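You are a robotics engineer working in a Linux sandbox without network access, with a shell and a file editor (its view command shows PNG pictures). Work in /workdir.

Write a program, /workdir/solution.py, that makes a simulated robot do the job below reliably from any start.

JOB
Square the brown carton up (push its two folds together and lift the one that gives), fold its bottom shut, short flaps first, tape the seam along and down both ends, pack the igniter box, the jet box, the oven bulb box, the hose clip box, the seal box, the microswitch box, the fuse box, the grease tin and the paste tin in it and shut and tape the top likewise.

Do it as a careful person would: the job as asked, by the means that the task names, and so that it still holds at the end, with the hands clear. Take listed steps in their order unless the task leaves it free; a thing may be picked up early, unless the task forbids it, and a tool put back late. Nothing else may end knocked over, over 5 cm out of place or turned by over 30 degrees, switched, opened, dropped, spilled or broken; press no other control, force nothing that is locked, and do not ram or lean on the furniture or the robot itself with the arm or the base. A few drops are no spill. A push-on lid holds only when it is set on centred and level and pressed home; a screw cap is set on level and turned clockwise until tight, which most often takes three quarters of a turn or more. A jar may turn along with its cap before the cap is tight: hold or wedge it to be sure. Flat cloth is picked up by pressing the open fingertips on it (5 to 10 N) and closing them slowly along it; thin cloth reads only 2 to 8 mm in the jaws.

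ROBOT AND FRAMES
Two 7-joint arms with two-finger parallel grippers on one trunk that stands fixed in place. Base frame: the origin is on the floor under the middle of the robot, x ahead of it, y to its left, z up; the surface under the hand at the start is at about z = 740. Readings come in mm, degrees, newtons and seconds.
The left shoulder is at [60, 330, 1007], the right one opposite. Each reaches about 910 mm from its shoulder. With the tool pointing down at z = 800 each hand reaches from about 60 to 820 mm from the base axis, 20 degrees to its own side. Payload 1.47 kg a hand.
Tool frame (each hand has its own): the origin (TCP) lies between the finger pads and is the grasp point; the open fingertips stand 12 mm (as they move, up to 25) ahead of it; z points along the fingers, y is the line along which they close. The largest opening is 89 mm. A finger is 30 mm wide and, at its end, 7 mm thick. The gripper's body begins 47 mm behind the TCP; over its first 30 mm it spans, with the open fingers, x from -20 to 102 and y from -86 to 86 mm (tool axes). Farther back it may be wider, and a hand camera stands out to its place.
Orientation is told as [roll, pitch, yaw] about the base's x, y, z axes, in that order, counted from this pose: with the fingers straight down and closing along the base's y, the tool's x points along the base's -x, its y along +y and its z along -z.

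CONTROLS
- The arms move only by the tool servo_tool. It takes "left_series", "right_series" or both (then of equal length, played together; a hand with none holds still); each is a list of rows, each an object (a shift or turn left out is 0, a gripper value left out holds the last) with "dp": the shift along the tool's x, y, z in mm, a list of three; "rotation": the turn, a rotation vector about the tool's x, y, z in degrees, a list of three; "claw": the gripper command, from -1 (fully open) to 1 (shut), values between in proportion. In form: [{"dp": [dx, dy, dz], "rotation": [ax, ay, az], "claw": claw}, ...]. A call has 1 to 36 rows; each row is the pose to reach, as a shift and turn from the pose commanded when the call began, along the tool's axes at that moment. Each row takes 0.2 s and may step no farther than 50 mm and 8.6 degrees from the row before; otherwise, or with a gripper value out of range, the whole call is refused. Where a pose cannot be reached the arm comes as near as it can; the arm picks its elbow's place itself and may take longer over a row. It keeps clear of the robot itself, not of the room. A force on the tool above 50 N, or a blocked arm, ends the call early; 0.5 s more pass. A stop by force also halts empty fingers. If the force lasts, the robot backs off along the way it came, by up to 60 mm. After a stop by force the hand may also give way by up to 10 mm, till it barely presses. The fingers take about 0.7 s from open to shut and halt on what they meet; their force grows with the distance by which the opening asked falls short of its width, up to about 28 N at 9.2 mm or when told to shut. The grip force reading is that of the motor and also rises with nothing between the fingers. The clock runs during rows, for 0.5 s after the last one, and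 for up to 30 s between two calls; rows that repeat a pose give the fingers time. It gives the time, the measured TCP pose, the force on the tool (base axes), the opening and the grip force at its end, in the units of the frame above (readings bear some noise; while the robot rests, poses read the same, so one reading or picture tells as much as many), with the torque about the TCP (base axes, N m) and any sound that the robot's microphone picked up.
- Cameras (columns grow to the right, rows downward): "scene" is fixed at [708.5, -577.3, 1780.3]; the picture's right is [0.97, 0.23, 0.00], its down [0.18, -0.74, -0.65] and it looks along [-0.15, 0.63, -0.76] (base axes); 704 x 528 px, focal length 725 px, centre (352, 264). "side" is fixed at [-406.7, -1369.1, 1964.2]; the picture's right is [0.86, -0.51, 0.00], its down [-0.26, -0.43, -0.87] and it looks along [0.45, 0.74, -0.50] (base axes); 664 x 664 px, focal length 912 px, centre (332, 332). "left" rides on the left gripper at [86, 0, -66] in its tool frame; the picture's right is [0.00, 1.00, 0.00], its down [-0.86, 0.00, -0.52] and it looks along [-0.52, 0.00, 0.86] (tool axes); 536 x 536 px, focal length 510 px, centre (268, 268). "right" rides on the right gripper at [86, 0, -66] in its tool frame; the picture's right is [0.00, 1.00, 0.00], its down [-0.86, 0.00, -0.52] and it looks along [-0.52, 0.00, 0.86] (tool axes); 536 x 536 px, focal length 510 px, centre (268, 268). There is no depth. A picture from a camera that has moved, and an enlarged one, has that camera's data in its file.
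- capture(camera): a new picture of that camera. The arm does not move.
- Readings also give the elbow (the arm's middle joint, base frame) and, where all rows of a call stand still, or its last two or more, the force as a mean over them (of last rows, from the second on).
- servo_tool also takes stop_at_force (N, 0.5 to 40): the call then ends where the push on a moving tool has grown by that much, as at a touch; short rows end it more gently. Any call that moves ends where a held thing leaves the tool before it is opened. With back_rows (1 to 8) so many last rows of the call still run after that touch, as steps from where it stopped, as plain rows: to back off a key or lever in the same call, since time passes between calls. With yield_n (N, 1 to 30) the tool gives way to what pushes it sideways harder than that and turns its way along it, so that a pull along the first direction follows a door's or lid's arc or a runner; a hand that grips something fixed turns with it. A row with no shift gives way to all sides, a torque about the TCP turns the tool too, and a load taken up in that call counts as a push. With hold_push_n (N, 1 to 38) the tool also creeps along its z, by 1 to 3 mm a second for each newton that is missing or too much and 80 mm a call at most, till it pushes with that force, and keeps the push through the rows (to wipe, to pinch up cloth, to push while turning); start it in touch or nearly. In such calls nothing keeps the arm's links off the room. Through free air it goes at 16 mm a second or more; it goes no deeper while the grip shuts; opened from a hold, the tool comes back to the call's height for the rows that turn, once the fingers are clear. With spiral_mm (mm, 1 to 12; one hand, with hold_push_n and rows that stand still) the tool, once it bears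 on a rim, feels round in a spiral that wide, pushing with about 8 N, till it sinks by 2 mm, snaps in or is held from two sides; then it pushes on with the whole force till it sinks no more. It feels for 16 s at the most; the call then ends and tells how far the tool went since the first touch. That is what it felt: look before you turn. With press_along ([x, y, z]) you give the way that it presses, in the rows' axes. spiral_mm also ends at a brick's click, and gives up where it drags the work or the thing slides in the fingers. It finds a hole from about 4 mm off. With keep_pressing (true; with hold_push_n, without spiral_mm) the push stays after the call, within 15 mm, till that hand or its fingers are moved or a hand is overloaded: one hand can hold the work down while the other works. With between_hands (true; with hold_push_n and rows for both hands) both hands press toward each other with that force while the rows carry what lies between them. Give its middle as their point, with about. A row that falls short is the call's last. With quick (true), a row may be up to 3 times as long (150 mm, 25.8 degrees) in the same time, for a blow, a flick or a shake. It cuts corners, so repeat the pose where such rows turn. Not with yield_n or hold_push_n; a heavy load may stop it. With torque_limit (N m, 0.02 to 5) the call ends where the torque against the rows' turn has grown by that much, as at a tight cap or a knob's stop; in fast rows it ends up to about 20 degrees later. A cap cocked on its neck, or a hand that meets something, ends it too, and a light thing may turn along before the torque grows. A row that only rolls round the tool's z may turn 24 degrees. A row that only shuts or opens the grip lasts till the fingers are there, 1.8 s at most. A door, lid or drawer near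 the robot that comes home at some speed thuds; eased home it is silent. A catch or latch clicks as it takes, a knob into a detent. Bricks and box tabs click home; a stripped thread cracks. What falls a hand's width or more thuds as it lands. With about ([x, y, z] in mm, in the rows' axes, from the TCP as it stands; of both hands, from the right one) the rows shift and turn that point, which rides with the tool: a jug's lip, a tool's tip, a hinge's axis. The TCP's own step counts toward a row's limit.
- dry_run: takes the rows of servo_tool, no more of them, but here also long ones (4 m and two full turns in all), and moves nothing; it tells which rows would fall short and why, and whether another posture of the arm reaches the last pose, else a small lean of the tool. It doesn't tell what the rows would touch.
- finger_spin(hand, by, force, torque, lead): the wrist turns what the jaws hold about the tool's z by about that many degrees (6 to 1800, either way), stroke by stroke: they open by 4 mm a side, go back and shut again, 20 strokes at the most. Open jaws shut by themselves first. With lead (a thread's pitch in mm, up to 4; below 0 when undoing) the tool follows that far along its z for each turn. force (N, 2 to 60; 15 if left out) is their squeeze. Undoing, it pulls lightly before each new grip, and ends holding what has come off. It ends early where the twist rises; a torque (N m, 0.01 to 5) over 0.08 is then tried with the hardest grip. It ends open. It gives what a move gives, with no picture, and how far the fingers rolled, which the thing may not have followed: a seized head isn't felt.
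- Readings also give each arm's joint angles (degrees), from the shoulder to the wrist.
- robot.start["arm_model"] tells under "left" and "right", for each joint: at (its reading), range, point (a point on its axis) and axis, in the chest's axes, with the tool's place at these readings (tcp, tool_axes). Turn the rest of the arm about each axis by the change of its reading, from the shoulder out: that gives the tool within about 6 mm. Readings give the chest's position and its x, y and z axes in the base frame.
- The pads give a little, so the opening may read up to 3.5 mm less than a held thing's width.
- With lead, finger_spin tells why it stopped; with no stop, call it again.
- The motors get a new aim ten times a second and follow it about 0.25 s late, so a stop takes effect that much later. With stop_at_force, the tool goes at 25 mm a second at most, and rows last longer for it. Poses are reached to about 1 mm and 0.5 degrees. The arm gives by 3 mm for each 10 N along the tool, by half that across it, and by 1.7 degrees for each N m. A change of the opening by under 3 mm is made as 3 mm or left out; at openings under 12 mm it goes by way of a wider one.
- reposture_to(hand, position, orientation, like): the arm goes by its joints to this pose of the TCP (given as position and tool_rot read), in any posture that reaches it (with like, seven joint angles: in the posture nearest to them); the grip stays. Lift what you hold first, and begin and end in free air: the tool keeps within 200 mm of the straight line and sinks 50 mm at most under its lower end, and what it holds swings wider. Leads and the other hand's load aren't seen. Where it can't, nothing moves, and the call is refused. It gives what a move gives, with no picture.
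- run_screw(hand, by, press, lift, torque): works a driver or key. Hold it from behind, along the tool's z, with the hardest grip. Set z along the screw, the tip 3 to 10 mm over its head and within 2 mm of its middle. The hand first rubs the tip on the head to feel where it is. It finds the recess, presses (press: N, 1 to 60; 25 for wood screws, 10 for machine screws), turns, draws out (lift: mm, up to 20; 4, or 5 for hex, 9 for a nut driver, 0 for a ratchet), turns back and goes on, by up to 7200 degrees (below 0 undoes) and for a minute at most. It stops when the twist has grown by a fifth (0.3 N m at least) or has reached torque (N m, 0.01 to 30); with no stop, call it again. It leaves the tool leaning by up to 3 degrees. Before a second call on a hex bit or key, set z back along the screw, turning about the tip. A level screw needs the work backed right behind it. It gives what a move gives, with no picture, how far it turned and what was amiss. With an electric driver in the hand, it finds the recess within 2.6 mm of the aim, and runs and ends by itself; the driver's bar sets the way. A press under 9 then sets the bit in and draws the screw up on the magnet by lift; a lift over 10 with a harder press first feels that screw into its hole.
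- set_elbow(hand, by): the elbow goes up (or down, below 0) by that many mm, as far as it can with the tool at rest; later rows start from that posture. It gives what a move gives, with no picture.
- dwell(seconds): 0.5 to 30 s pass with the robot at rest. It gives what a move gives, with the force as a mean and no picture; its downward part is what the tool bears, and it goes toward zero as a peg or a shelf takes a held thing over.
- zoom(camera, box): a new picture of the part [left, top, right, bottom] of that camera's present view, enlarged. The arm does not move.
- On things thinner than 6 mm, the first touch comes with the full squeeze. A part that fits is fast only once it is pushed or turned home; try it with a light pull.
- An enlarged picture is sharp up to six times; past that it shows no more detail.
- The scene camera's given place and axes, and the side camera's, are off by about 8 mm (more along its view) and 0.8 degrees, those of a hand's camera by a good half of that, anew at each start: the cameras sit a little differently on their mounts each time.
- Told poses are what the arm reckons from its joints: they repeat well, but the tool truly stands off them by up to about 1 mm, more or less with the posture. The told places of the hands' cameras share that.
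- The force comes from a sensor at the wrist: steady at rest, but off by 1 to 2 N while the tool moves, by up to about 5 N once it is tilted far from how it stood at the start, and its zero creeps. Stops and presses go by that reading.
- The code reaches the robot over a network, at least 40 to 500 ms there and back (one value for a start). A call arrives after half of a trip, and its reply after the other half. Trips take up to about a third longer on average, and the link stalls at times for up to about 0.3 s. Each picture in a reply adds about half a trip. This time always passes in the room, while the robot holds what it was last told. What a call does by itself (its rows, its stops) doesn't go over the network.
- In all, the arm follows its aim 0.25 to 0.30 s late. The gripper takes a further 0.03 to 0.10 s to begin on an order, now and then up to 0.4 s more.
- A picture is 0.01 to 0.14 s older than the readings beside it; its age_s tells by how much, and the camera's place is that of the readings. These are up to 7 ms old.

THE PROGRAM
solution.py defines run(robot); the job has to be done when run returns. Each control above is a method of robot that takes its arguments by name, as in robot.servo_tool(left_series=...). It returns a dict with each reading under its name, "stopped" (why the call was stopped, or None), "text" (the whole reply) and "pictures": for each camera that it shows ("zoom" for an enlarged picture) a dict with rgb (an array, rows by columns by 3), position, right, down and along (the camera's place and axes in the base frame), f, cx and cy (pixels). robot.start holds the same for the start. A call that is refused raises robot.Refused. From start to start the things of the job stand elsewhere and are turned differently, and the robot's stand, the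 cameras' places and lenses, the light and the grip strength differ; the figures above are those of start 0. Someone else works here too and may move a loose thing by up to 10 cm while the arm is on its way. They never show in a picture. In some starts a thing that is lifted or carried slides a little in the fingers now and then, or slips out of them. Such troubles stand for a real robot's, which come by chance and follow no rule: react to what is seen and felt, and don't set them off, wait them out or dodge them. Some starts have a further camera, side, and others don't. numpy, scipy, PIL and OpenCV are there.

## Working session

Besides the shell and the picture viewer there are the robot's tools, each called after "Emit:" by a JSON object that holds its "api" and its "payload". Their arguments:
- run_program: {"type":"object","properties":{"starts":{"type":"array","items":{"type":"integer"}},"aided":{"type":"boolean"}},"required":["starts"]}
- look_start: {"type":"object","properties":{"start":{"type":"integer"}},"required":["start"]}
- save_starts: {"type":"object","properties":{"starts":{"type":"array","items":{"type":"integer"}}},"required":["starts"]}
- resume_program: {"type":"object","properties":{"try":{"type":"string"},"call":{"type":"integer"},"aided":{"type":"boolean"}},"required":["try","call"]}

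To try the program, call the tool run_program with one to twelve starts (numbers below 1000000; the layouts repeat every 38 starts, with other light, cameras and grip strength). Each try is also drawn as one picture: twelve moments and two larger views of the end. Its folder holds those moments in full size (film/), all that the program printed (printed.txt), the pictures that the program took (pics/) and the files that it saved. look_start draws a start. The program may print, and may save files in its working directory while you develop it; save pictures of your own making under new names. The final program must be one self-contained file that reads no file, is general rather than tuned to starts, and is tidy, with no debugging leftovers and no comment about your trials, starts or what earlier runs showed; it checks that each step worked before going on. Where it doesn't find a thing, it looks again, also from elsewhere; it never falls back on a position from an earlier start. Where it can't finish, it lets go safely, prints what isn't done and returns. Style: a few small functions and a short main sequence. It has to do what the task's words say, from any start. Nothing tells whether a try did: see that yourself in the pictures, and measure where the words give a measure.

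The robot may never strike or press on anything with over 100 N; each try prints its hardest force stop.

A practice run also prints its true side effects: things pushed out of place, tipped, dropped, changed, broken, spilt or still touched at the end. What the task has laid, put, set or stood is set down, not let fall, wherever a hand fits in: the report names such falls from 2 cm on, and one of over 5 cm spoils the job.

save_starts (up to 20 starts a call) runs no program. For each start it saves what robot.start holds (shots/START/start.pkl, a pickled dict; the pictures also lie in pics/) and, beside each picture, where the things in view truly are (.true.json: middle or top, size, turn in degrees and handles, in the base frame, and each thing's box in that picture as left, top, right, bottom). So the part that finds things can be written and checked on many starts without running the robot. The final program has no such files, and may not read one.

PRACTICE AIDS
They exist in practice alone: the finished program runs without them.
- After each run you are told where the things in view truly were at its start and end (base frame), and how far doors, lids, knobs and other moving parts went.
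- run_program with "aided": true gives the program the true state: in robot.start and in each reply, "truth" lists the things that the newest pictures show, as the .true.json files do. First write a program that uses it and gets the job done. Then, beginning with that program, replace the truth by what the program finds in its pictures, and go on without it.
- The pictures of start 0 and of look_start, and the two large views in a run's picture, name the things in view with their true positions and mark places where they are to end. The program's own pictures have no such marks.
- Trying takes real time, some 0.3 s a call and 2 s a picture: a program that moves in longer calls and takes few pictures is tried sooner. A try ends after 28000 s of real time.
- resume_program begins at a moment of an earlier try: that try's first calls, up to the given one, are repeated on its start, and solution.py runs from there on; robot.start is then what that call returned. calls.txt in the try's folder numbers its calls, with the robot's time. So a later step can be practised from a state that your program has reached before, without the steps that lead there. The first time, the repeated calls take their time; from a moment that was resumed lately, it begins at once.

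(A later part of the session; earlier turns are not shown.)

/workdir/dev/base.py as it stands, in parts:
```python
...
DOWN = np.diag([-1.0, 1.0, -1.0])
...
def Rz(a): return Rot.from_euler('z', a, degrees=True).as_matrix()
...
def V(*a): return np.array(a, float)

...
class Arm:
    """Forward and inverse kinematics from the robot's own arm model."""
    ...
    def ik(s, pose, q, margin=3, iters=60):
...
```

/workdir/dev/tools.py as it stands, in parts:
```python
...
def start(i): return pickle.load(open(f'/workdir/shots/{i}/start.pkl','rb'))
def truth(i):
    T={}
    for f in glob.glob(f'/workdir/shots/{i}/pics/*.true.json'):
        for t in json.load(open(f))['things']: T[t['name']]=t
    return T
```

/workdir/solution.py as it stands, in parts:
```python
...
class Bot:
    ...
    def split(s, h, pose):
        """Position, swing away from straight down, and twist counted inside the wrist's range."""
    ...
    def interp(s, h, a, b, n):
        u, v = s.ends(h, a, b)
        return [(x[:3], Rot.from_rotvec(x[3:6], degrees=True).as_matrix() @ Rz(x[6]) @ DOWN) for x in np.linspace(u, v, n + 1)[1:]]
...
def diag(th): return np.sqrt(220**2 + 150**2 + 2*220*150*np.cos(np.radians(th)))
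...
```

View /workdir/start0/pics/000_scene.png

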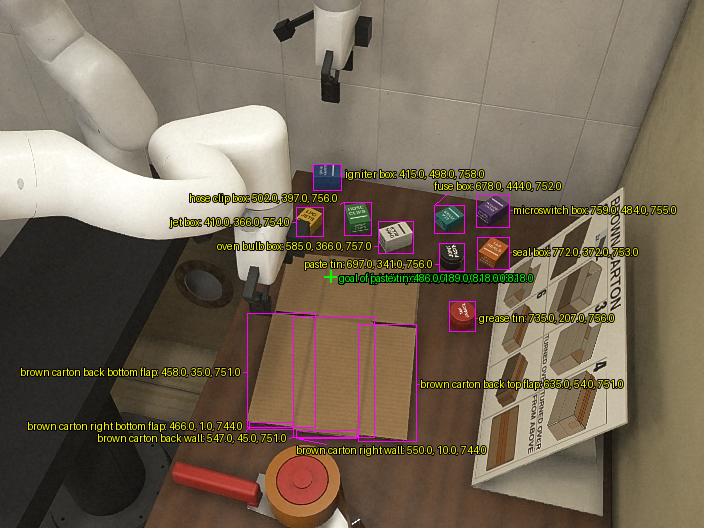

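```bash
cd /workdir
cat > /tmp/lay.py <<'E'
import sys; sys.path.insert(0,'/workdir/dev')
from tools import *
T=truth(0); print([k for k in T if 'carton' not in k]); 
for k in T:
    if 'carton' not in k and 'box' not in k and 'tin' not in k: print(k,T[k])
print(T['igniter box'])
for i in range(38):
    T=truth(i); c=T.get('brown carton')
    its=[t for k,t in T.items() if k.endswith(('box','tin'))]
    d=sorted(round(np.hypot(t['centre'][0]-60,t['centre'][1]-330)) for t in its)
    g=T.get('red tape gun')
    low=[(round(t['centre'][0]),round(t['centre'][1])) for t in its if t['centre'][1]<230]
    e=np.array([np.cos(np.radians(c['yaw'])),np.sin(np.radians(c['yaw']))]) if c else None
    print(i,len(its),c and (np.round(c['centre'][:2]+75*e).astype(int).tolist(),round(c['yaw'])),g and ([round(x) for x in g['centre'][:2]],round(g['yaw'])),d[0],d[-3:],low)
E
python3 /tmp/lay.py
```

```text
['igniter box', 'jet box', 'oven bulb box', 'hose clip box', 'seal box', 'microswitch box', 'fuse box', 'grease tin', 'paste tin']
{'name': 'igniter box', 'centre': [415.0, 498.0, 758.0], 'size': [40.0, 55.0, 36.0], 'yaw': 102.0, 'tilt': 0, 'foot_top_z': [740.0, 776.0], 'box': [296, 0, 378, 107]}
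0 9 ([539, 119], -84) None 352 [686, 713, 716] [(735, 207)]
1 9 ([524, 20], -90) None 320 [673, 703, 710] [(732, 102)]
2 9 None None 336 [620, 679, 696] [(731, 226), (728, 134)]
3 9 ([518, 23], -91) None 345 [673, 677, 681] [(701, 111)]
4 9 None None 350 [653, 669, 683] [(695, 78), (691, 163)]
5 9 ([565, 59], -103) None 380 [721, 738, 797] [(771, 134)]
6 9 ([577, 23], -94) None 474 [769, 771, 821] [(796, 102)]
7 9 ([584, 83], -89) None 354 [649, 660, 693] []
8 9 ([626, 75], -89) ([684, -204], 22) 451 [774, 787, 804] [(825, 213), (824, 141)]
9 9 ([495, 113], -94) None 313 [658, 693, 705] [(669, 184), (743, 212)]
10 9 ([517, 179], -56) None 377 [626, 682, 731] []
11 9 ([454, 15], -95) None 348 [656, 677, 768] [(723, 194), (670, 90)]
12 9 ([638, 67], -67) None 386 [741, 791, 815] []
13 9 ([536, -21], -73) None 352 [624, 756, 769] [(808, 221), (662, 215)]
14 9 ([524, 170], -90) ([538, -135], 0) 362 [644, 661, 667] []
15 9 ([524, 70], -90) None 313 [645, 691, 708] [(747, 160), (682, 158)]
16 9 ([584, 91], -66) None 387 [701, 721, 749] []
17 9 ([524, 69], -99) None 390 [715, 726, 750] [(770, 177)]
18 9 ([519, 44], -90) None 321 [664, 680, 699] [(697, 92)]
19 9 ([503, -32], -73) None 331 [617, 698, 709] [(725, 84)]
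20 9 ([624, 20], -90) None 444 [752, 771, 796] [(820, 202), (824, 108)]
21 9 ([523, 121], -87) ([529, -134], -3) 368 [659, 684, 747] [(720, 152)]
22 9 ([529, 120], -59) None 355 [599, 692, 697] []
23 9 ([547, 127], -94) ([516, -130], -3) 346 [665, 680, 690] [(737, 195)]
24 9 ([524, -2], -80) None 352 [676, 702, 732] [(717, 172)]
25 9 ([524, 120], -90) None 328 [652, 694, 728] [(745, 217)]
26 9 ([574, 70], -90) None 402 [742, 742, 759] [(782, 158)]
27 9 ([476, 153], -85) None 386 [675, 678, 757] []
28 9 None None 329 [666, 677, 734] [(703, 117)]
29 9 ([622, 11], -71) None 393 [702, 735, 772] [(777, 169)]
30 9 ([604, -5], -81) None 330 [590, 604, 705] [(384, 131), (737, 133)]
31 9 ([624, 20], -90) None 418 [777, 798, 799] [(842, 173)]
32 9 ([487, 50], -66) None 350 [650, 682, 687] [(696, 84), (739, 223), (644, 192)]
33 9 ([570, -28], -84) None 425 [649, 716, 721] [(735, 90), (700, 220), (468, 207)]
34 9 None None 317 [603, 676, 699] []
35 9 ([531, 119], -102) None 330 [687, 691, 723] [(740, 205)]
36 9 ([524, 120], -90) None 308 [640, 654, 700] [(689, 211)]
37 9 ([602, 58], -70) None 377 [652, 669, 734] []
```

```bash
cd /workdir; tail -n 22 runs/011_start0/printed.txt | cut -c1-330; echo; cut -c1-200 runs/016_start0/printed.txt | tail -n 14; echo; cut -c1-220 runs/024_start0/printed.txt | tail -n 26
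```

```text
left_grip_width: 79.5
left_grasp_force: 0.1
left_joint angles: [-22.6, 46.7, 29.7, 80.3, 18.1, 94.9, 106.4]
left_elbow: [295.8, 400.1, 1175.0]
right_position: [545.3, 4.9, 874.8]
right_tool_rot: [50.4, -24.0, 63.9]
right_wrist_force: [-0.4, -1.7, -0.4]
right_torque: [0.07, 0.0, 0.08]
right_grip_width: 80.0
right_grasp_force: 0.6
right_joint angles: [9.1, 49.6, 12.6, 71.0, 37.8, 89.0, 113.5]
right_elbow: [311.1, -278.1, 1157.9]
left joints allow a turn about the tool's z of: [330.0, -80.0]
right joints allow a turn about the tool's z of: [60.0, -330.0]
chest position: [-0.1, -0.0, 1007.0]
chest axes: [[1.0, 0.0, 0.0], [0.0, 1.0, 0.0], [0.0, 0.0, 1.0]]
stopped in row 3 (right hand): the force on the tool changed by as much as was asked; the commanded pose now lies on the row's line, as far along as the tool got
free F [-3.0, 2.6, -0.9] [0.0, -0.2, -0.1] back_wall=90 ([543.0, 183.0, 866.0], 180.0, 90) 
away F [0.0, 0.1, 0.4] [0.1, 0.2, -0.2] back_wall=90 right_wall=90 ([543.0, 183.0, 866.0], 180.0, 90) 
{'name': 'brown carton', 'centre': [543.0, 183.0, 866.0], 'size': [220.0, 101.0, 4.0], 'yaw': 180.0, 'tilt': 90, 'foot_top_z': [816.0, 917.0]}
{'name': 'brown carton back wall', 'centre': [543.0, 29.0, 866.0], 'moves': 'turns', 'axis': [0.0, 0.0, 1.0], 'pivot': [433.0, 31.0, 866.0], 'now': 89.7, 'shut_open': [90.0, 0.0]}
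{'name': 'brown carton right wall', 'centre': [431.0, 106.0, 866.0], 'moves': 'turns', 'axis': [0.0, 0.0, 1.0], 'pivot': [433.0, 181.0, 866.0], 'now': 90.3, 'shut_open': [90.0, 0.0]}

chest position: [-0.1, -0.0, 1007.0]
chest axes: [[1.0, 0.0, 0.0], [0.0, 1.0, 0.0], [0.0, 0.0, 1.0]]
110 F [11.0, 1.1, 3.7] [-11.4, -0.6, 4.0] right_b=102 left_b=103 left_wall=90 right_wall=90 ERR-l[-2. 14.  3.]/1 ERR-r[-4.  3.  3.]/1 ([539.0, 186.0, 866.0], -180.0, 90) 
120 F [10.0, 0.4, 4.1] [-9.8, -1.5, 4.1] right_b=112 left_b=113 left_wall=90 right_wall=90 ERR-l[-2. 14.  4.]/1 ERR-r[-3.  3.  3.]/2 ([539.0, 185.0, 866.0], -180.0, 90) 
130 F [5.8, 0.0, 3.6] [-5.9, 0.0, 3.7] right_b=121 left_b=122 left_wall=90 right_wall=90 ERR-l[-4. 12.  4.]/0 ([539.0, 184.0, 866.0], -180.0, 90) 
135 F [2.1, 0.1, 4.1] [-2.0, 1.4, 2.7] right_b=125 left_b=127 left_wall=90 right_wall=90 ERR-l[-6. 12.  3.]/0 ([539.0, 183.0, 866.0], -180.0, 90) 
140 F [-0.3, -0.1, 3.7] [0.6, 0.2, 2.8] right_b=128 left_b=132 left_wall=90 right_wall=90 ERR-l[-7. 11.  3.]/0 ERR-r[ 3. -0.  3.]/1 ([539.0, 183.0, 866.0], -180.0, 90) 
145 F [-1.1, 0.0, 3.5] [2.6, 1.0, 1.3] right_b=134 left_b=137 left_wall=90 right_wall=90 back_wall=90 ERR-l[-7. 11.  2.]/0 ([539.0, 183.0, 866.0], -180.0, 90) 
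150 F [-1.1, 0.0, 3.5] [2.4, -0.2, 1.3] right_b=141 left_b=143 left_wall=90 right_wall=90 back_wall=90 ERR-l[-7. 11.  2.]/0 ([539.0, 183.0, 866.0], -180.0, 90) 
155 F [-1.5, 0.5, 3.0] [3.1, 0.0, 0.2] right_b=147 left_b=148 right_wall=90 left_wall=90 back_wall=90 ERR-l[-7. 11.  2.]/0 ([539.0, 183.0, 866.0], -180.0, 90) 
dwell F [-1.7, -0.9, 2.4] [2.1, 0.4, 0.3] right_b=146 left_b=149 left_wall=90 right_wall=90 back_wall=90 ERR-l[-7. 11.  2.]/0 ([539.0, 183.0, 866.0], -180.0, 90) 
released F [0.2, 0.3, 0.3] [0.0, 0.1, -0.6] right_b=88 left_b=89 left_wall=89 right_wall=89 ERR-l[-6. 12.  0.]/0 ([540.0, 184.0, 866.0], -180.0, 90) 
stopped: stopped in row 27 (left hand): the arm was blocked; the commanded pose is now the measured
away F [0.1, -0.3, 0.5] [0.0, -0.3, 0.2] front_b=-1 back_b=-1 right_b=88 left_b=89 right_wall=87 ([497.0, 182.0, 866.0], -156.0, 90) 

(95, 9, 5) F [0.3, 2.2, 18.8] [0.9, -0.3, 3.6]  None 
(78, 9, 5) F [0.5, 1.9, 18.4] [0.9, -0.3, 3.4]  ERR-r[-1.  1.  4.]/0 None 
left up F [1.4, 0.6, -0.1] [0.5, -0.2, 3.5]  ERR-l[ -2.   2. -13.]/1 ERR-r[-1.  1.  4.]/0 None 
(40, 8, 20) F [1.2, 0.4, -0.2] [0.8, -0.8, 3.9]  ERR-l[ -2.   2. -13.]/1 ERR-r[1. 1. 5.]/1 None 
(-30, 6, 40) F [1.2, 0.4, 0.2] [0.9, -1.0, 3.1]  ERR-l[ -2.   2. -13.]/1 ERR-r[-0.  1.  4.]/1 None 
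(-100, 6, 50) F [1.3, 0.4, 0.1] [0.4, -0.5, 2.1]  ERR-l[ -2.   2. -13.]/1 None 
side F [-13.6, 1.9, 32.5] [0.2, -1.5, 2.5]  ERR-l[-2.  0.  8.]/0 None 
(-110, 6, 52) F [-12.7, 1.2, 31.8] [-1.5, -0.9, 3.3]  ERR-l[-2.  0.  8.]/0 None 
(-117, 4, 52) F [-7.7, 0.3, 30.5] [-4.8, -0.7, 0.1]  ERR-l[0. 0. 8.]/1 None 
(-120, -3, 52) F [-7.7, 0.3, 30.7] [-2.6, -1.0, -4.5]  ERR-l[0. 0. 8.]/1 None 
(-120, -20, 52) F [-7.7, 0.2, 30.6] [-2.0, -0.5, -4.6]  ERR-l[0. 0. 8.]/1 None 
(-120, -50, 52) F [-7.6, 0.1, 30.6] [-1.9, -0.6, -4.5]  ERR-l[0. 0. 8.]/1 None 
[45.7, -21.4, 16.4, 148.1, 158.2, 22.2, -30.9]
(-121, -50, 45) F [-7.5, 0.2, 30.7] [-1.7, -0.4, -4.4]  ERR-l[0. 0. 8.]/1 ([543.0, 175.0, 866.0], -179.0, 90) 
[0.09, 0.52, 0.0]
(-122, -50, 40) F [-7.7, 0.4, 30.6] [-1.3, -0.7, -4.8]  ERR-l[0. 0. 8.]/1 ([543.0, 175.0, 866.0], -179.0, 90) 
[0.09, 0.42, -0.04]
(-124, -50, 35) F [-7.4, -0.1, 30.7] [-1.8, -0.7, -4.4]  ERR-l[0. 0. 8.]/1 ([543.0, 175.0, 866.0], -179.0, 90) 
[0.11, 0.39, -0.05]
(-126, -50, 30) F [-7.5, 0.3, 31.0] [-1.8, -1.0, -4.1]  ERR-l[0. 0. 8.]/1 ([543.0, 175.0, 866.0], -179.0, 90) 
[-0.03, 0.48, -0.08]
(-128, -50, 25) F [-6.8, -0.1, 30.7] [-4.3, -0.7, -2.1]  ERR-l[0. 0. 8.]/1 ([543.0, 175.0, 866.0], -179.0, 90) 
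[0.1, 0.58, -0.07]
(-130, -50, 20) F [-6.9, 0.3, 30.3] [-6.8, -1.3, 1.1]  ERR-l[0. 0. 8.]/1 ERR-r[-3.  2.  2.]/1 ([543.0, 175.0, 866.0], -179.0, 90) 
[-0.07, 0.79, -0.14]
(-160, -50, 20) F [-7.0, 0.1, 30.5] [0.1, -0.7, -4.7]  ERR-l[1. 0. 8.]/1 ([543.0, 175.0, 866.0], -179.0, 90) 
```

```bash
cd /workdir; cat > /tmp/a.py <<'E'
import sys; sys.path.insert(0,'/workdir/dev')
from tools import *
from base import *
s=start(0)
for h in ('left','right'): print(h,s['arm_model'][h]['range'], s['arm_model'][h]['at'])
print(set(tuple(np.round(start(i)['chest position'],-0)) for i in range(38)), set(t['foot_top_z'][0] for i in range(38) for k,t in truth(i).items() if k.endswith('box')))
print([ (round(start(i)['left_joint angles'][6]),round(start(i)['right_joint angles'][6])) for i in range(12)])
A=Arm(s,'left'); q0=np.array(s['left_joint angles'])
for p in (V(490,60,950),V(560,40,800),V(700,400,790)):
  out=[]
  for sgn in (1,-1):
    q=q0.copy(); q[0]=-20;q[2]=0;q[4]=0; q[6]=0
    q,ok=A.ik((p,Rz(-180)@DOWN),q)
    for y in range(0,300,5):
        q2,ok=A.ik((p,Rz(-180+sgn*y)@DOWN),q)
        if abs(q2[6])>175: break
        q=q2
    out.append((-180+sgn*y,np.round(q).tolist()))
  print(p,out)
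for d in (690,700,710,720,730,740):
    print(d,A.ik((V(60+d,330,790),Rz(-180)@DOWN),[0,50,0,120,0,70,0],iters=200)[1],end=' ')
E
python3 /tmp/a.py; grep -h "allow" runs/0*/printed.txt | sort | uniq -c | head
```

```text
left [[-175.0, 175.0], [-116.0, 118.0], [-175.0, 175.0], [-3.0, 181.0], [-175.0, 175.0], [-95.0, 178.0], [-175.0, 175.0]] [-57.33, -16.84, 34.68, 120.23, 9.64, 73.85, 153.39]
right [[-175.0, 175.0], [-116.0, 118.0], [-175.0, 175.0], [-3.0, 181.0], [-175.0, 175.0], [-95.0, 178.0], [-175.0, 175.0]] [31.93, 11.65, 10.21, 98.25, -2.2, 70.28, -137.33]
{(np.float64(-0.0), np.float64(-0.0), np.float64(1007.0))} {740.0}
[(153, -137), (154, -140), (152, -146), (150, -139), (165, -140), (139, -138), (-168, -142), (141, -137), (151, -140), (149, -131), (148, -133), (152, -138)]
[490.  60. 950.] [(115, [84.0, 100.0, -127.0, 110.0, 89.0, 128.0, 172.0]), (-475, [-23.0, 96.0, 123.0, 106.0, -87.0, 123.0, -172.0])]
[560.  40. 800.] [(115, [90.0, 92.0, -96.0, 107.0, 94.0, 92.0, 172.0]), (-475, [-28.0, 81.0, 88.0, 101.0, -84.0, 86.0, -172.0])]
[700. 400. 790.] [(115, [43.0, 80.0, -84.0, 89.0, 83.0, 80.0, 172.0]), (-475, [-56.0, 84.0, 88.0, 90.0, -87.0, 83.0, -172.0])]
690 True 700 True 710 True 720 True 730 False 740 False       1 dict_keys(['stopped', 'text', 'time_s', 'left_position', 'left_tool_rot', 'left_wrist_force', 'left_torque', 'left_grip_width', 'left_grasp_force', 'left_joint angles', 'left_elbow', 'right_position', 'right_tool_rot', 'right_wrist_force', 'right_torque', 'right_grip_width', 'right_grasp_force', 'right_joint angles', 'right_elbow', "right joints allow a turn about the tool's z of", 'chest position', 'chest axes', 'truth', 'pictures']) dict_keys([])
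      1 left joints allow a turn about the tool's z of: [210.0, -140.0]
      1 left joints allow a turn about the tool's z of: [270.0, -70.0]
      1 left joints allow a turn about the tool's z of: [330.0, -80.0]
      1 right joints allow a turn about the tool's z of: [310.0, -50.0]
      3 right joints allow a turn about the tool's z of: [330.0, -20.0]
      1 right joints allow a turn about the tool's z of: [340.0, -60.0]
      1 right joints allow a turn about the tool's z of: [340.0, -90.0]
      2 right joints allow a turn about the tool's z of: [350.0, -10.0]
      1 right joints allow a turn about the tool's z of: [350.0, 0.0]
```

```bash
mkdir -p /workdir/src; cd /workdir/src; cat > p1.py <<'E'
"""Square a flat carton up, shut and tape its bottom, pack nine things in it, shut and tape its top."""
import cv2
import numpy as np
from scipy.optimize import least_squares
from scipy.spatial.transform import Rotation as Rot

X, Y, Z = np.eye(3)
TABLE = 740.0
CLEAR = TABLE + 325                     # a fingertip this high passes over everything
DOWN = np.diag([-1.0, 1.0, -1.0])       # the tool's axes at roll = pitch = yaw = 0
HANDS = ("left", "right")
SHOULDER = {"left": np.array([60.0, 330, 1007]), "right": np.array([60.0, -330, 1007])}
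WRIST = 247.0                           # from the TCP back to the wrist


class Trouble(Exception):
    """A step did not work."""


# ---------------------------------------------------------------- geometry

def vec(*values):
    return np.array(values, float)


def unit(v):
    return np.asarray(v, float) / np.linalg.norm(v)


def cos(degrees):
    return np.cos(np.radians(degrees))


def sin(degrees):
    return np.sin(np.radians(degrees))


def turned(axis, degrees):
    return Rot.from_rotvec(unit(axis) * degrees, degrees=True).as_matrix()


def heading(degrees):
    return vec(cos(degrees), sin(degrees), 0)


def bearing(v):
    return np.degrees(np.arctan2(v[1], v[0]))


def wrap(angle, period=360):
    return (angle + period / 2) % period - period / 2


def axes(z, x):
    """Tool axes with the fingers along z and the camera on the side x."""
    z = unit(z)
    x = unit(x - z * (x @ z))
    return np.c_[x, np.cross(z, x), z]


def leaning(inward, tilt, down=-Z):
    """Tool axes with the fingers tilted toward inward and the camera on the outer side."""
    return axes(down * cos(tilt) + inward * sin(tilt), -inward)


def tip(width):
    """How far the fingertips stand ahead of the TCP at an opening."""
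    return np.interp(width, [0, 30, 44, 58, 75, 89], [24.5, 24.3, 23, 21, 17, 12])


def placed(point, rotation, local):
    """The pose that brings a point of the tool to a point of the room."""
    return point - rotation @ local, rotation


def shifted(pose, by):
    return pose[0] + by, pose[1]


def raised(pose, height=CLEAR):
    return vec(*pose[0][:2], height), pose[1]


def swing_twist(hand, pose):
    """A pose as position, swing away from straight down and twist of the wrist from its middle."""
    position, rotation = pose
    axis = np.cross(-Z, rotation[:, 2])
    swing = axis / max(np.linalg.norm(axis), 1e-9) * np.arccos(np.clip(-rotation[2, 2], -1, 1))
    camera = bearing(Rot.from_rotvec(-swing).apply(rotation[:, 0]))
    outward = bearing(position - WRIST * rotation[:, 2] - SHOULDER[hand])
    return np.r_[position, np.degrees(swing), outward + wrap(camera - outward)], outward


# ---------------------------------------------------------------- motion

class Bot:
    """Keeps track of both hands' commanded poses and moves them in the base frame."""

    def __init__(self, robot):
        self.robot, self.heard, self.width = robot, "", {}
        self.last = robot.start
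        if "left_position" not in self.last: self.last = robot.dwell(seconds=0.5)  #D
        self.aim = {hand: self.pose(hand) for hand in HANDS}

    def pose(self, hand):
        rotation = Rot.from_euler("xyz", self.last[hand + "_tool_rot"], degrees=True).as_matrix()
        return vec(*self.last[hand + "_position"]), rotation @ DOWN

    def force(self, hand):
        return vec(*self.last[hand + "_wrist_force"])

    def opening(self, hand):
        return self.last[hand + "_grip_width"]

    def note(self, reply):
        self.last = reply
        self.heard += " ".join(line for line in reply["text"].splitlines() if "heard" in line)

    def wait(self, seconds):
        self.note(self.robot.dwell(seconds=seconds))

    def rows(self, hand, path):
        position, rotation = self.aim[hand]
        claw = {"claw": float(np.clip(1 - self.width[hand] / 44.5, -1, 1))} if hand in self.width else {}
        return [dict(dp=(rotation.T @ (p - position)).tolist(),
                     rotation=Rot.from_matrix(rotation.T @ r).as_rotvec(degrees=True).tolist(), **claw)
                for p, r in path]

    def play(self, paths, **options):
        """Plays equally long lists of poses; a stop that was not asked for raises Trouble."""
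        for first in range(0, len(next(iter(paths.values()))), 36):
            part = {hand: path[first:first + 36] for hand, path in paths.items()}
            series = {hand + "_series": self.rows(hand, path) for hand, path in part.items()}
            self.note(self.robot.servo_tool(**series, **options))
            stopped, short = self.last["stopped"], "out of reach" in self.last["text"]
            for hand, path in part.items():
                self.aim[hand] = self.pose(hand) if stopped or short else path[-1]
            if stopped or short or "clear" in self.last["text"]: log(self, "STOP")  #D
            if stopped and "as was asked" in stopped:
                return
            if stopped:
                raise Trouble(stopped)

    def span(self, hand, start, goal):
        """Both ends of a straight move, with the twist counted so that the wrist stays in its range."""
        (a, outward), (b, _) = swing_twist(hand, start), swing_twist(hand, goal)
        joint = self.last[hand + "_joint angles"][6] * (1 if hand == "left" else -1)
        if start is self.aim[hand]:
            a[6] = outward + joint + wrap(a[6] - outward - joint)
        if Rot.from_matrix(goal[1] @ start[1].T).magnitude() < 0.3 and abs(wrap(b[6] - a[6]) + joint) < 175:
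            b[6] = a[6] + wrap(b[6] - a[6])
        return a, b

    def move(self, *goals, step=40, turn=8, widths=None, **options):
        """Goes straight through the goals, each a dict of poses by hand, at step mm and turn degrees a row."""
        self.width.update(widths or {})
        paths, start = {hand: [] for hand in goals[0]}, dict(self.aim)
        for goal in goals:
            spans = {hand: self.span(hand, start[hand], goal[hand]) for hand in paths}
            count = max(max(np.linalg.norm((b - a)[:3]) / step, (np.linalg.norm((b - a)[3:6]) + abs(b[6] - a[6])) / turn)
                        for a, b in spans.values())
            for hand, (a, b) in spans.items():
                paths[hand] += [(v[:3], Rot.from_rotvec(v[3:6], degrees=True).as_matrix() @ turned(Z, v[6] + 180) @ DOWN)
                                for v in np.linspace(a, b, int(count) + 2)[1:]]
            start = goal
        self.play(paths, **options)

    def grip(self, hand, width):
        self.width[hand] = width
        self.play({hand: [self.aim[hand]] * 3})

    def lift(self, *hands, height=CLEAR):
        self.move({hand: raised(self.aim[hand], max(height, self.aim[hand][0][2])) for hand in hands}, step=25)

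    def raise_elbows(self, *hands):
        for hand in hands:
            try:
                self.note(self.robot.set_elbow(hand=hand, by=200))
            except self.robot.Refused:
                pass


def each(poses, change, *arguments):
    return {hand: change(pose, *arguments) for hand, pose in poses.items()}


def parked(hand):
    """A pose beside the work, from which the hand hides nothing."""
    side = 1 if hand == "left" else -1
    return vec(400, 300 * side, CLEAR + 40), axes(-Z, heading(20 * side))


def park(bot, *hands):
    bot.lift(*hands)
    bot.move({hand: parked(hand) for hand in hands})
    bot.raise_elbows(*hands)

E
cat > p3.py <<'E'

# ---------------------------------------------------------------- the carton

LONG, WIDE, HIGH, FLAP, CARD = 220.0, 150.0, 101.0, 75.0, 3.6   # between the creases; the card's thickness
HALF_LONG, HALF_WIDE = LONG / 2 + CARD, WIDE / 2 + CARD         # outside
BOTTOM_UP, UPRIGHT = FLAP + HIGH + 2.8, HIGH + CARD             # height of the shut face over the table


class Site:
    """A frame on the table: a runs along the carton's seam toward the robot, c across it to the right."""

    def __init__(self, centre, along):
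        self.centre, self.a, self.c = vec(*centre[:2], TABLE), unit(along), np.cross(Z, unit(along))

    def at(self, a, c, height):
        return self.centre + a * self.a + c * self.c + height * Z


def square_up(bot, flat):
    """Pushes the folds together till the carton opens, bends it past square and stands it on a short wall."""
    across, corner = flat.c, vec(-15, 0, tip(36) - 6)

    def folds(left, right, left_tilt=0, right_tilt=0):
        return dict(left=placed(left, leaning(across, left_tilt), corner),
                    right=placed(right, leaning(-across, right_tilt), corner))

    def level(gap, height):
        return folds(flat.at(0, -gap / 2, height), flat.at(0, gap / 2, height))

    def bent(foot, long_slope, short_slope, left_tilt, right_tilt, back=0):
        left = flat.at(0, foot - LONG * cos(long_slope), 5 + LONG * sin(long_slope))
        right = flat.at(0, foot + WIDE * cos(short_slope), 5 + WIDE * sin(short_slope))
        squeeze = 3 * unit(right - left) - back * across
        return folds(left + squeeze, right - squeeze, left_tilt, right_tilt)

    bot.move(each(level(392, 0), raised), level(392, 120), widths=dict(left=36, right=36))
    bot.move(level(392, 8), step=20)
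    bot.move(level(353, 8), level(353, 85), level(305, 108), step=6)
    log(bot, "popped")  #D
    bot.move(bent(0, 35, 55, 0, 0), bent(-30, 55, 60, 10, 15), bent(-60, 75, 53, 10, 30), step=10)
    bot.wait(8)
    log(bot, "bent")  #D
    bot.move(bent(-60, 90, 38, 10, 32), bent(-60, 90, 18, 20, 32, 8), step=10)
    log(bot, "stood")  #D
    bot.move(dict(left=shifted(bot.aim["left"], -30 * across), right=shifted(bot.aim["right"], 50 * across)), step=15)
    return Site(flat.at(0, 15, 0), flat.a)


def clasp(point, across, roll, gap):
    """Both hands' poses with the fingertips on the long walls, rolled about the line between them."""
    down, corner = turned(across, roll) @ -Z, vec(-15, 0, tip(72))
    return dict(left=placed(point - (HALF_WIDE + gap) * across, leaning(across, 31, down), corner),
                right=placed(point + (HALF_WIDE + gap) * across, leaning(-across, 31, down), corner))


def tumble(bot, start, held_at, end, set_at):
    """Lifts the carton between the hands, rolls it a quarter turn away from the robot and sets it down.

    held_at and set_at are (a, height) of the line between the hands, before and after."""
    first, last = start.at(held_at[0], 0, held_at[1]), end.at(set_at[0], 0, set_at[1])
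    bot.move(each(clasp(first, start.c, 45, 35), raised), widths=dict(left=72, right=72))
    bot.move(clasp(first, start.c, 45, 35), step=25)
    bot.move(clasp(first, start.c, 45, -6), step=5)
    log(bot, "clasped")  #D
    top = [vec(*point[:2], TABLE + 200) for point in (first, last)]
    path = [clasp(top[0] + k * (top[1] - top[0]), unit(start.c + k * (end.c - start.c)), 45 - 90 * k, -6)
            for k in np.linspace(0, 1, 19)]
    bot.move(*path, clasp(last + 15 * Z, end.c, -45, -6), step=15)
    log(bot, "rolled")  #D
    bot.move(clasp(last, end.c, -45, -6), step=4)
    log(bot, "down")  #D
    bot.move(clasp(last, end.c, -45, 35), step=6)
    bot.lift(*HANDS)


def fold_short_flaps(bot, box, top, past=62):
    """Folds both short flaps in at once, and so far past level that they spring back to level."""
    hinge, reach = LONG / 2 + CARD / 2, 50

    def both(a, height):
        return dict(left=placed(box.at(a, 0, top - 4 + height), leaning(-box.a, 0), tip(0) * Z),
                    right=placed(box.at(-a, 0, top - 4 + height), leaning(box.a, 0), tip(0) * Z))

    arc = [both(hinge + 17 - reach * sin(angle), reach * cos(angle)) for angle in (-15, 0, 20, 40, 60)]
    deep = both(hinge - 15 - reach * cos(past), -reach * sin(past))
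    bot.move(each(arc[0], raised), widths=dict(left=0, right=0))
    bot.move(arc[0], step=25)
    bot.move(*arc[1:], both(70, 0), both(70, -30), deep, step=6)
    bot.wait(6)
    log(bot, "short")  #D
    bot.move(both(70, -30), both(70, 40), step=10)
    bot.lift(*HANDS)
    log(bot, "short rest")  #D


def fold_long_flaps(bot, box, top, start):
    """Folds both long flaps shut from the angle start; they spring half open again."""
    def both(angle):
        poses = {}
        for hand, outward in (("left", -box.c), ("right", box.c)):
            flap = Z * cos(angle) - outward * sin(angle)
            rotation = leaning(-outward, 30)
            point = 50 * flap if angle > -30 else FLAP * flap + 25 * rotation[:, 2]
            point = box.at(0, 0, top - CARD / 2) + (HALF_WIDE - CARD / 2) * outward + point
            poses[hand] = placed(point + 2 * (outward * cos(angle) + Z * sin(angle)), rotation, vec(-15, 0, tip(0)))
        return poses

    bot.move(each(both(start), raised), widths=dict(left=0, right=0))
    bot.move(both(start), step=25)
    bot.move(*map(both, np.linspace(start, 30, 6)[1:]), step=6)
    log(bot, "long 30")  #D
    bot.move(*map(both, (45, 60, 75, 84)), step=6)
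    bot.wait(4)
    log(bot, "long")  #D
    bot.lift(*HANDS)
    log(bot, "long rest")  #D

E
cat > dbg.py <<'E'

def T(r): return {t['name'].replace('brown carton ', ''): t for t in r['truth']}
def log(b, tag=''):
    r = b.last; t = T(r) if 'truth' in r else {}; c = t.get('brown carton')
    s = ' '.join(f"{k.replace('bottom','b').replace('top','t').replace(' flap','').replace(' ','_')}={v['now']:.0f}" for k, v in t.items() if 'now' in v and (abs(v['now'] - 90) > 2.5 if 'wall' in k else abs(v['now']) > 2))
    for h in HANDS:
        e = b.pose(h)[0] - b.aim[h][0]; a = np.degrees(Rot.from_matrix(b.pose(h)[1] @ b.aim[h][1].T).magnitude())
        if np.linalg.norm(e) > 6 or a > 3: s += f' ERR-{h[0]}{np.round(e).astype(int).tolist()}/{a:.0f}'
    if r['left_elbow'][1] > 400 or r['right_elbow'][1] < -480: s += f" ELB{r['left_elbow']}{r['right_elbow']}"
    extra = [l[:130] for l in r['text'].split('\n') if not l.startswith(('time_s', 'left_', 'right_', 'chest', 'left joints', 'right joints'))]
    f = lambda h: ','.join(f'{x:.0f}' for x in b.force(h))
    print(f"{tag} F {f('left')} | {f('right')} {s}", (*[round(x) for x in c['centre']], round(c['yaw']), round(c['tilt'])) if c else '', *extra)
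def true_walls(b):
    t = {}
    for cam in ('scene', 'side', 'left', 'right'):
        try: t.update(T(b.robot.capture(camera=cam)))
        except b.robot.Refused: pass
        if 'brown carton' in t and 'back wall' in t: break
    return t
def true_site(b, like, tag=''):
    t = true_walls(b); p, q = vec(*t['brown carton']['centre']), vec(*t['back wall']['centre'])
    c = unit((q - p) * [1, 1, 0]); c = c * np.sign(c @ like.c)
    s = Site((p + q) / 2, np.cross(c, Z)); d = s.centre - like.centre
    print(tag, 'site', np.round(s.centre[:2]), 'off a,c,yaw', np.round([d @ like.a, d @ like.c, wrap(bearing(s.a) - bearing(like.a))], 1), 'z', p[2], q[2])
    return s
def true_flat(b):
    c = T(b.last).get('brown carton') or true_walls(b)['brown carton']
    e = heading(c['yaw'])
    return Site(vec(*c['centre']) + 75 * e, np.cross(e, Z))
E
cat > m1.py <<'E'
def run(robot):
    bot = Bot(robot)
    park(bot, *HANDS)
    flat = true_flat(bot)
    site = Site(vec(np.clip(560, flat.centre[0] - 35, flat.centre[0] + 30), 40), heading(165))
    box = square_up(bot, flat)
    bot.lift(*HANDS); log(bot, 'free')
    box = true_site(bot, box, 'squared')
    tumble(bot, box, (0, HALF_LONG), site, (0, FLAP + 1 + HIGH / 2))
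    park(bot, *HANDS)
    box = true_site(bot, site, 'bottom up')
    fold_short_flaps(bot, box, BOTTOM_UP)
    park(bot, *HANDS)
    box = true_site(bot, box, 'short')
    fold_long_flaps(bot, box, BOTTOM_UP, -15)
    park(bot, *HANDS)
    box = true_site(bot, box, 'long')
E
cat > ../b.sh <<'E'
#!/bin/bash
# b.sh main.py : dev build
cd /workdir/src; cat p1.py $( [ -f p2.py ] && echo p2.py ) p3.py $( [ -f p4.py ] && echo p4.py ) $( [ -f p5.py ] && echo p5.py ) dbg.py "$@" > ../solution.py; python3 -m py_compile ../solution.py
E
chmod +x ../b.sh; ../b.sh m1.py
```

```text
(no output)
```

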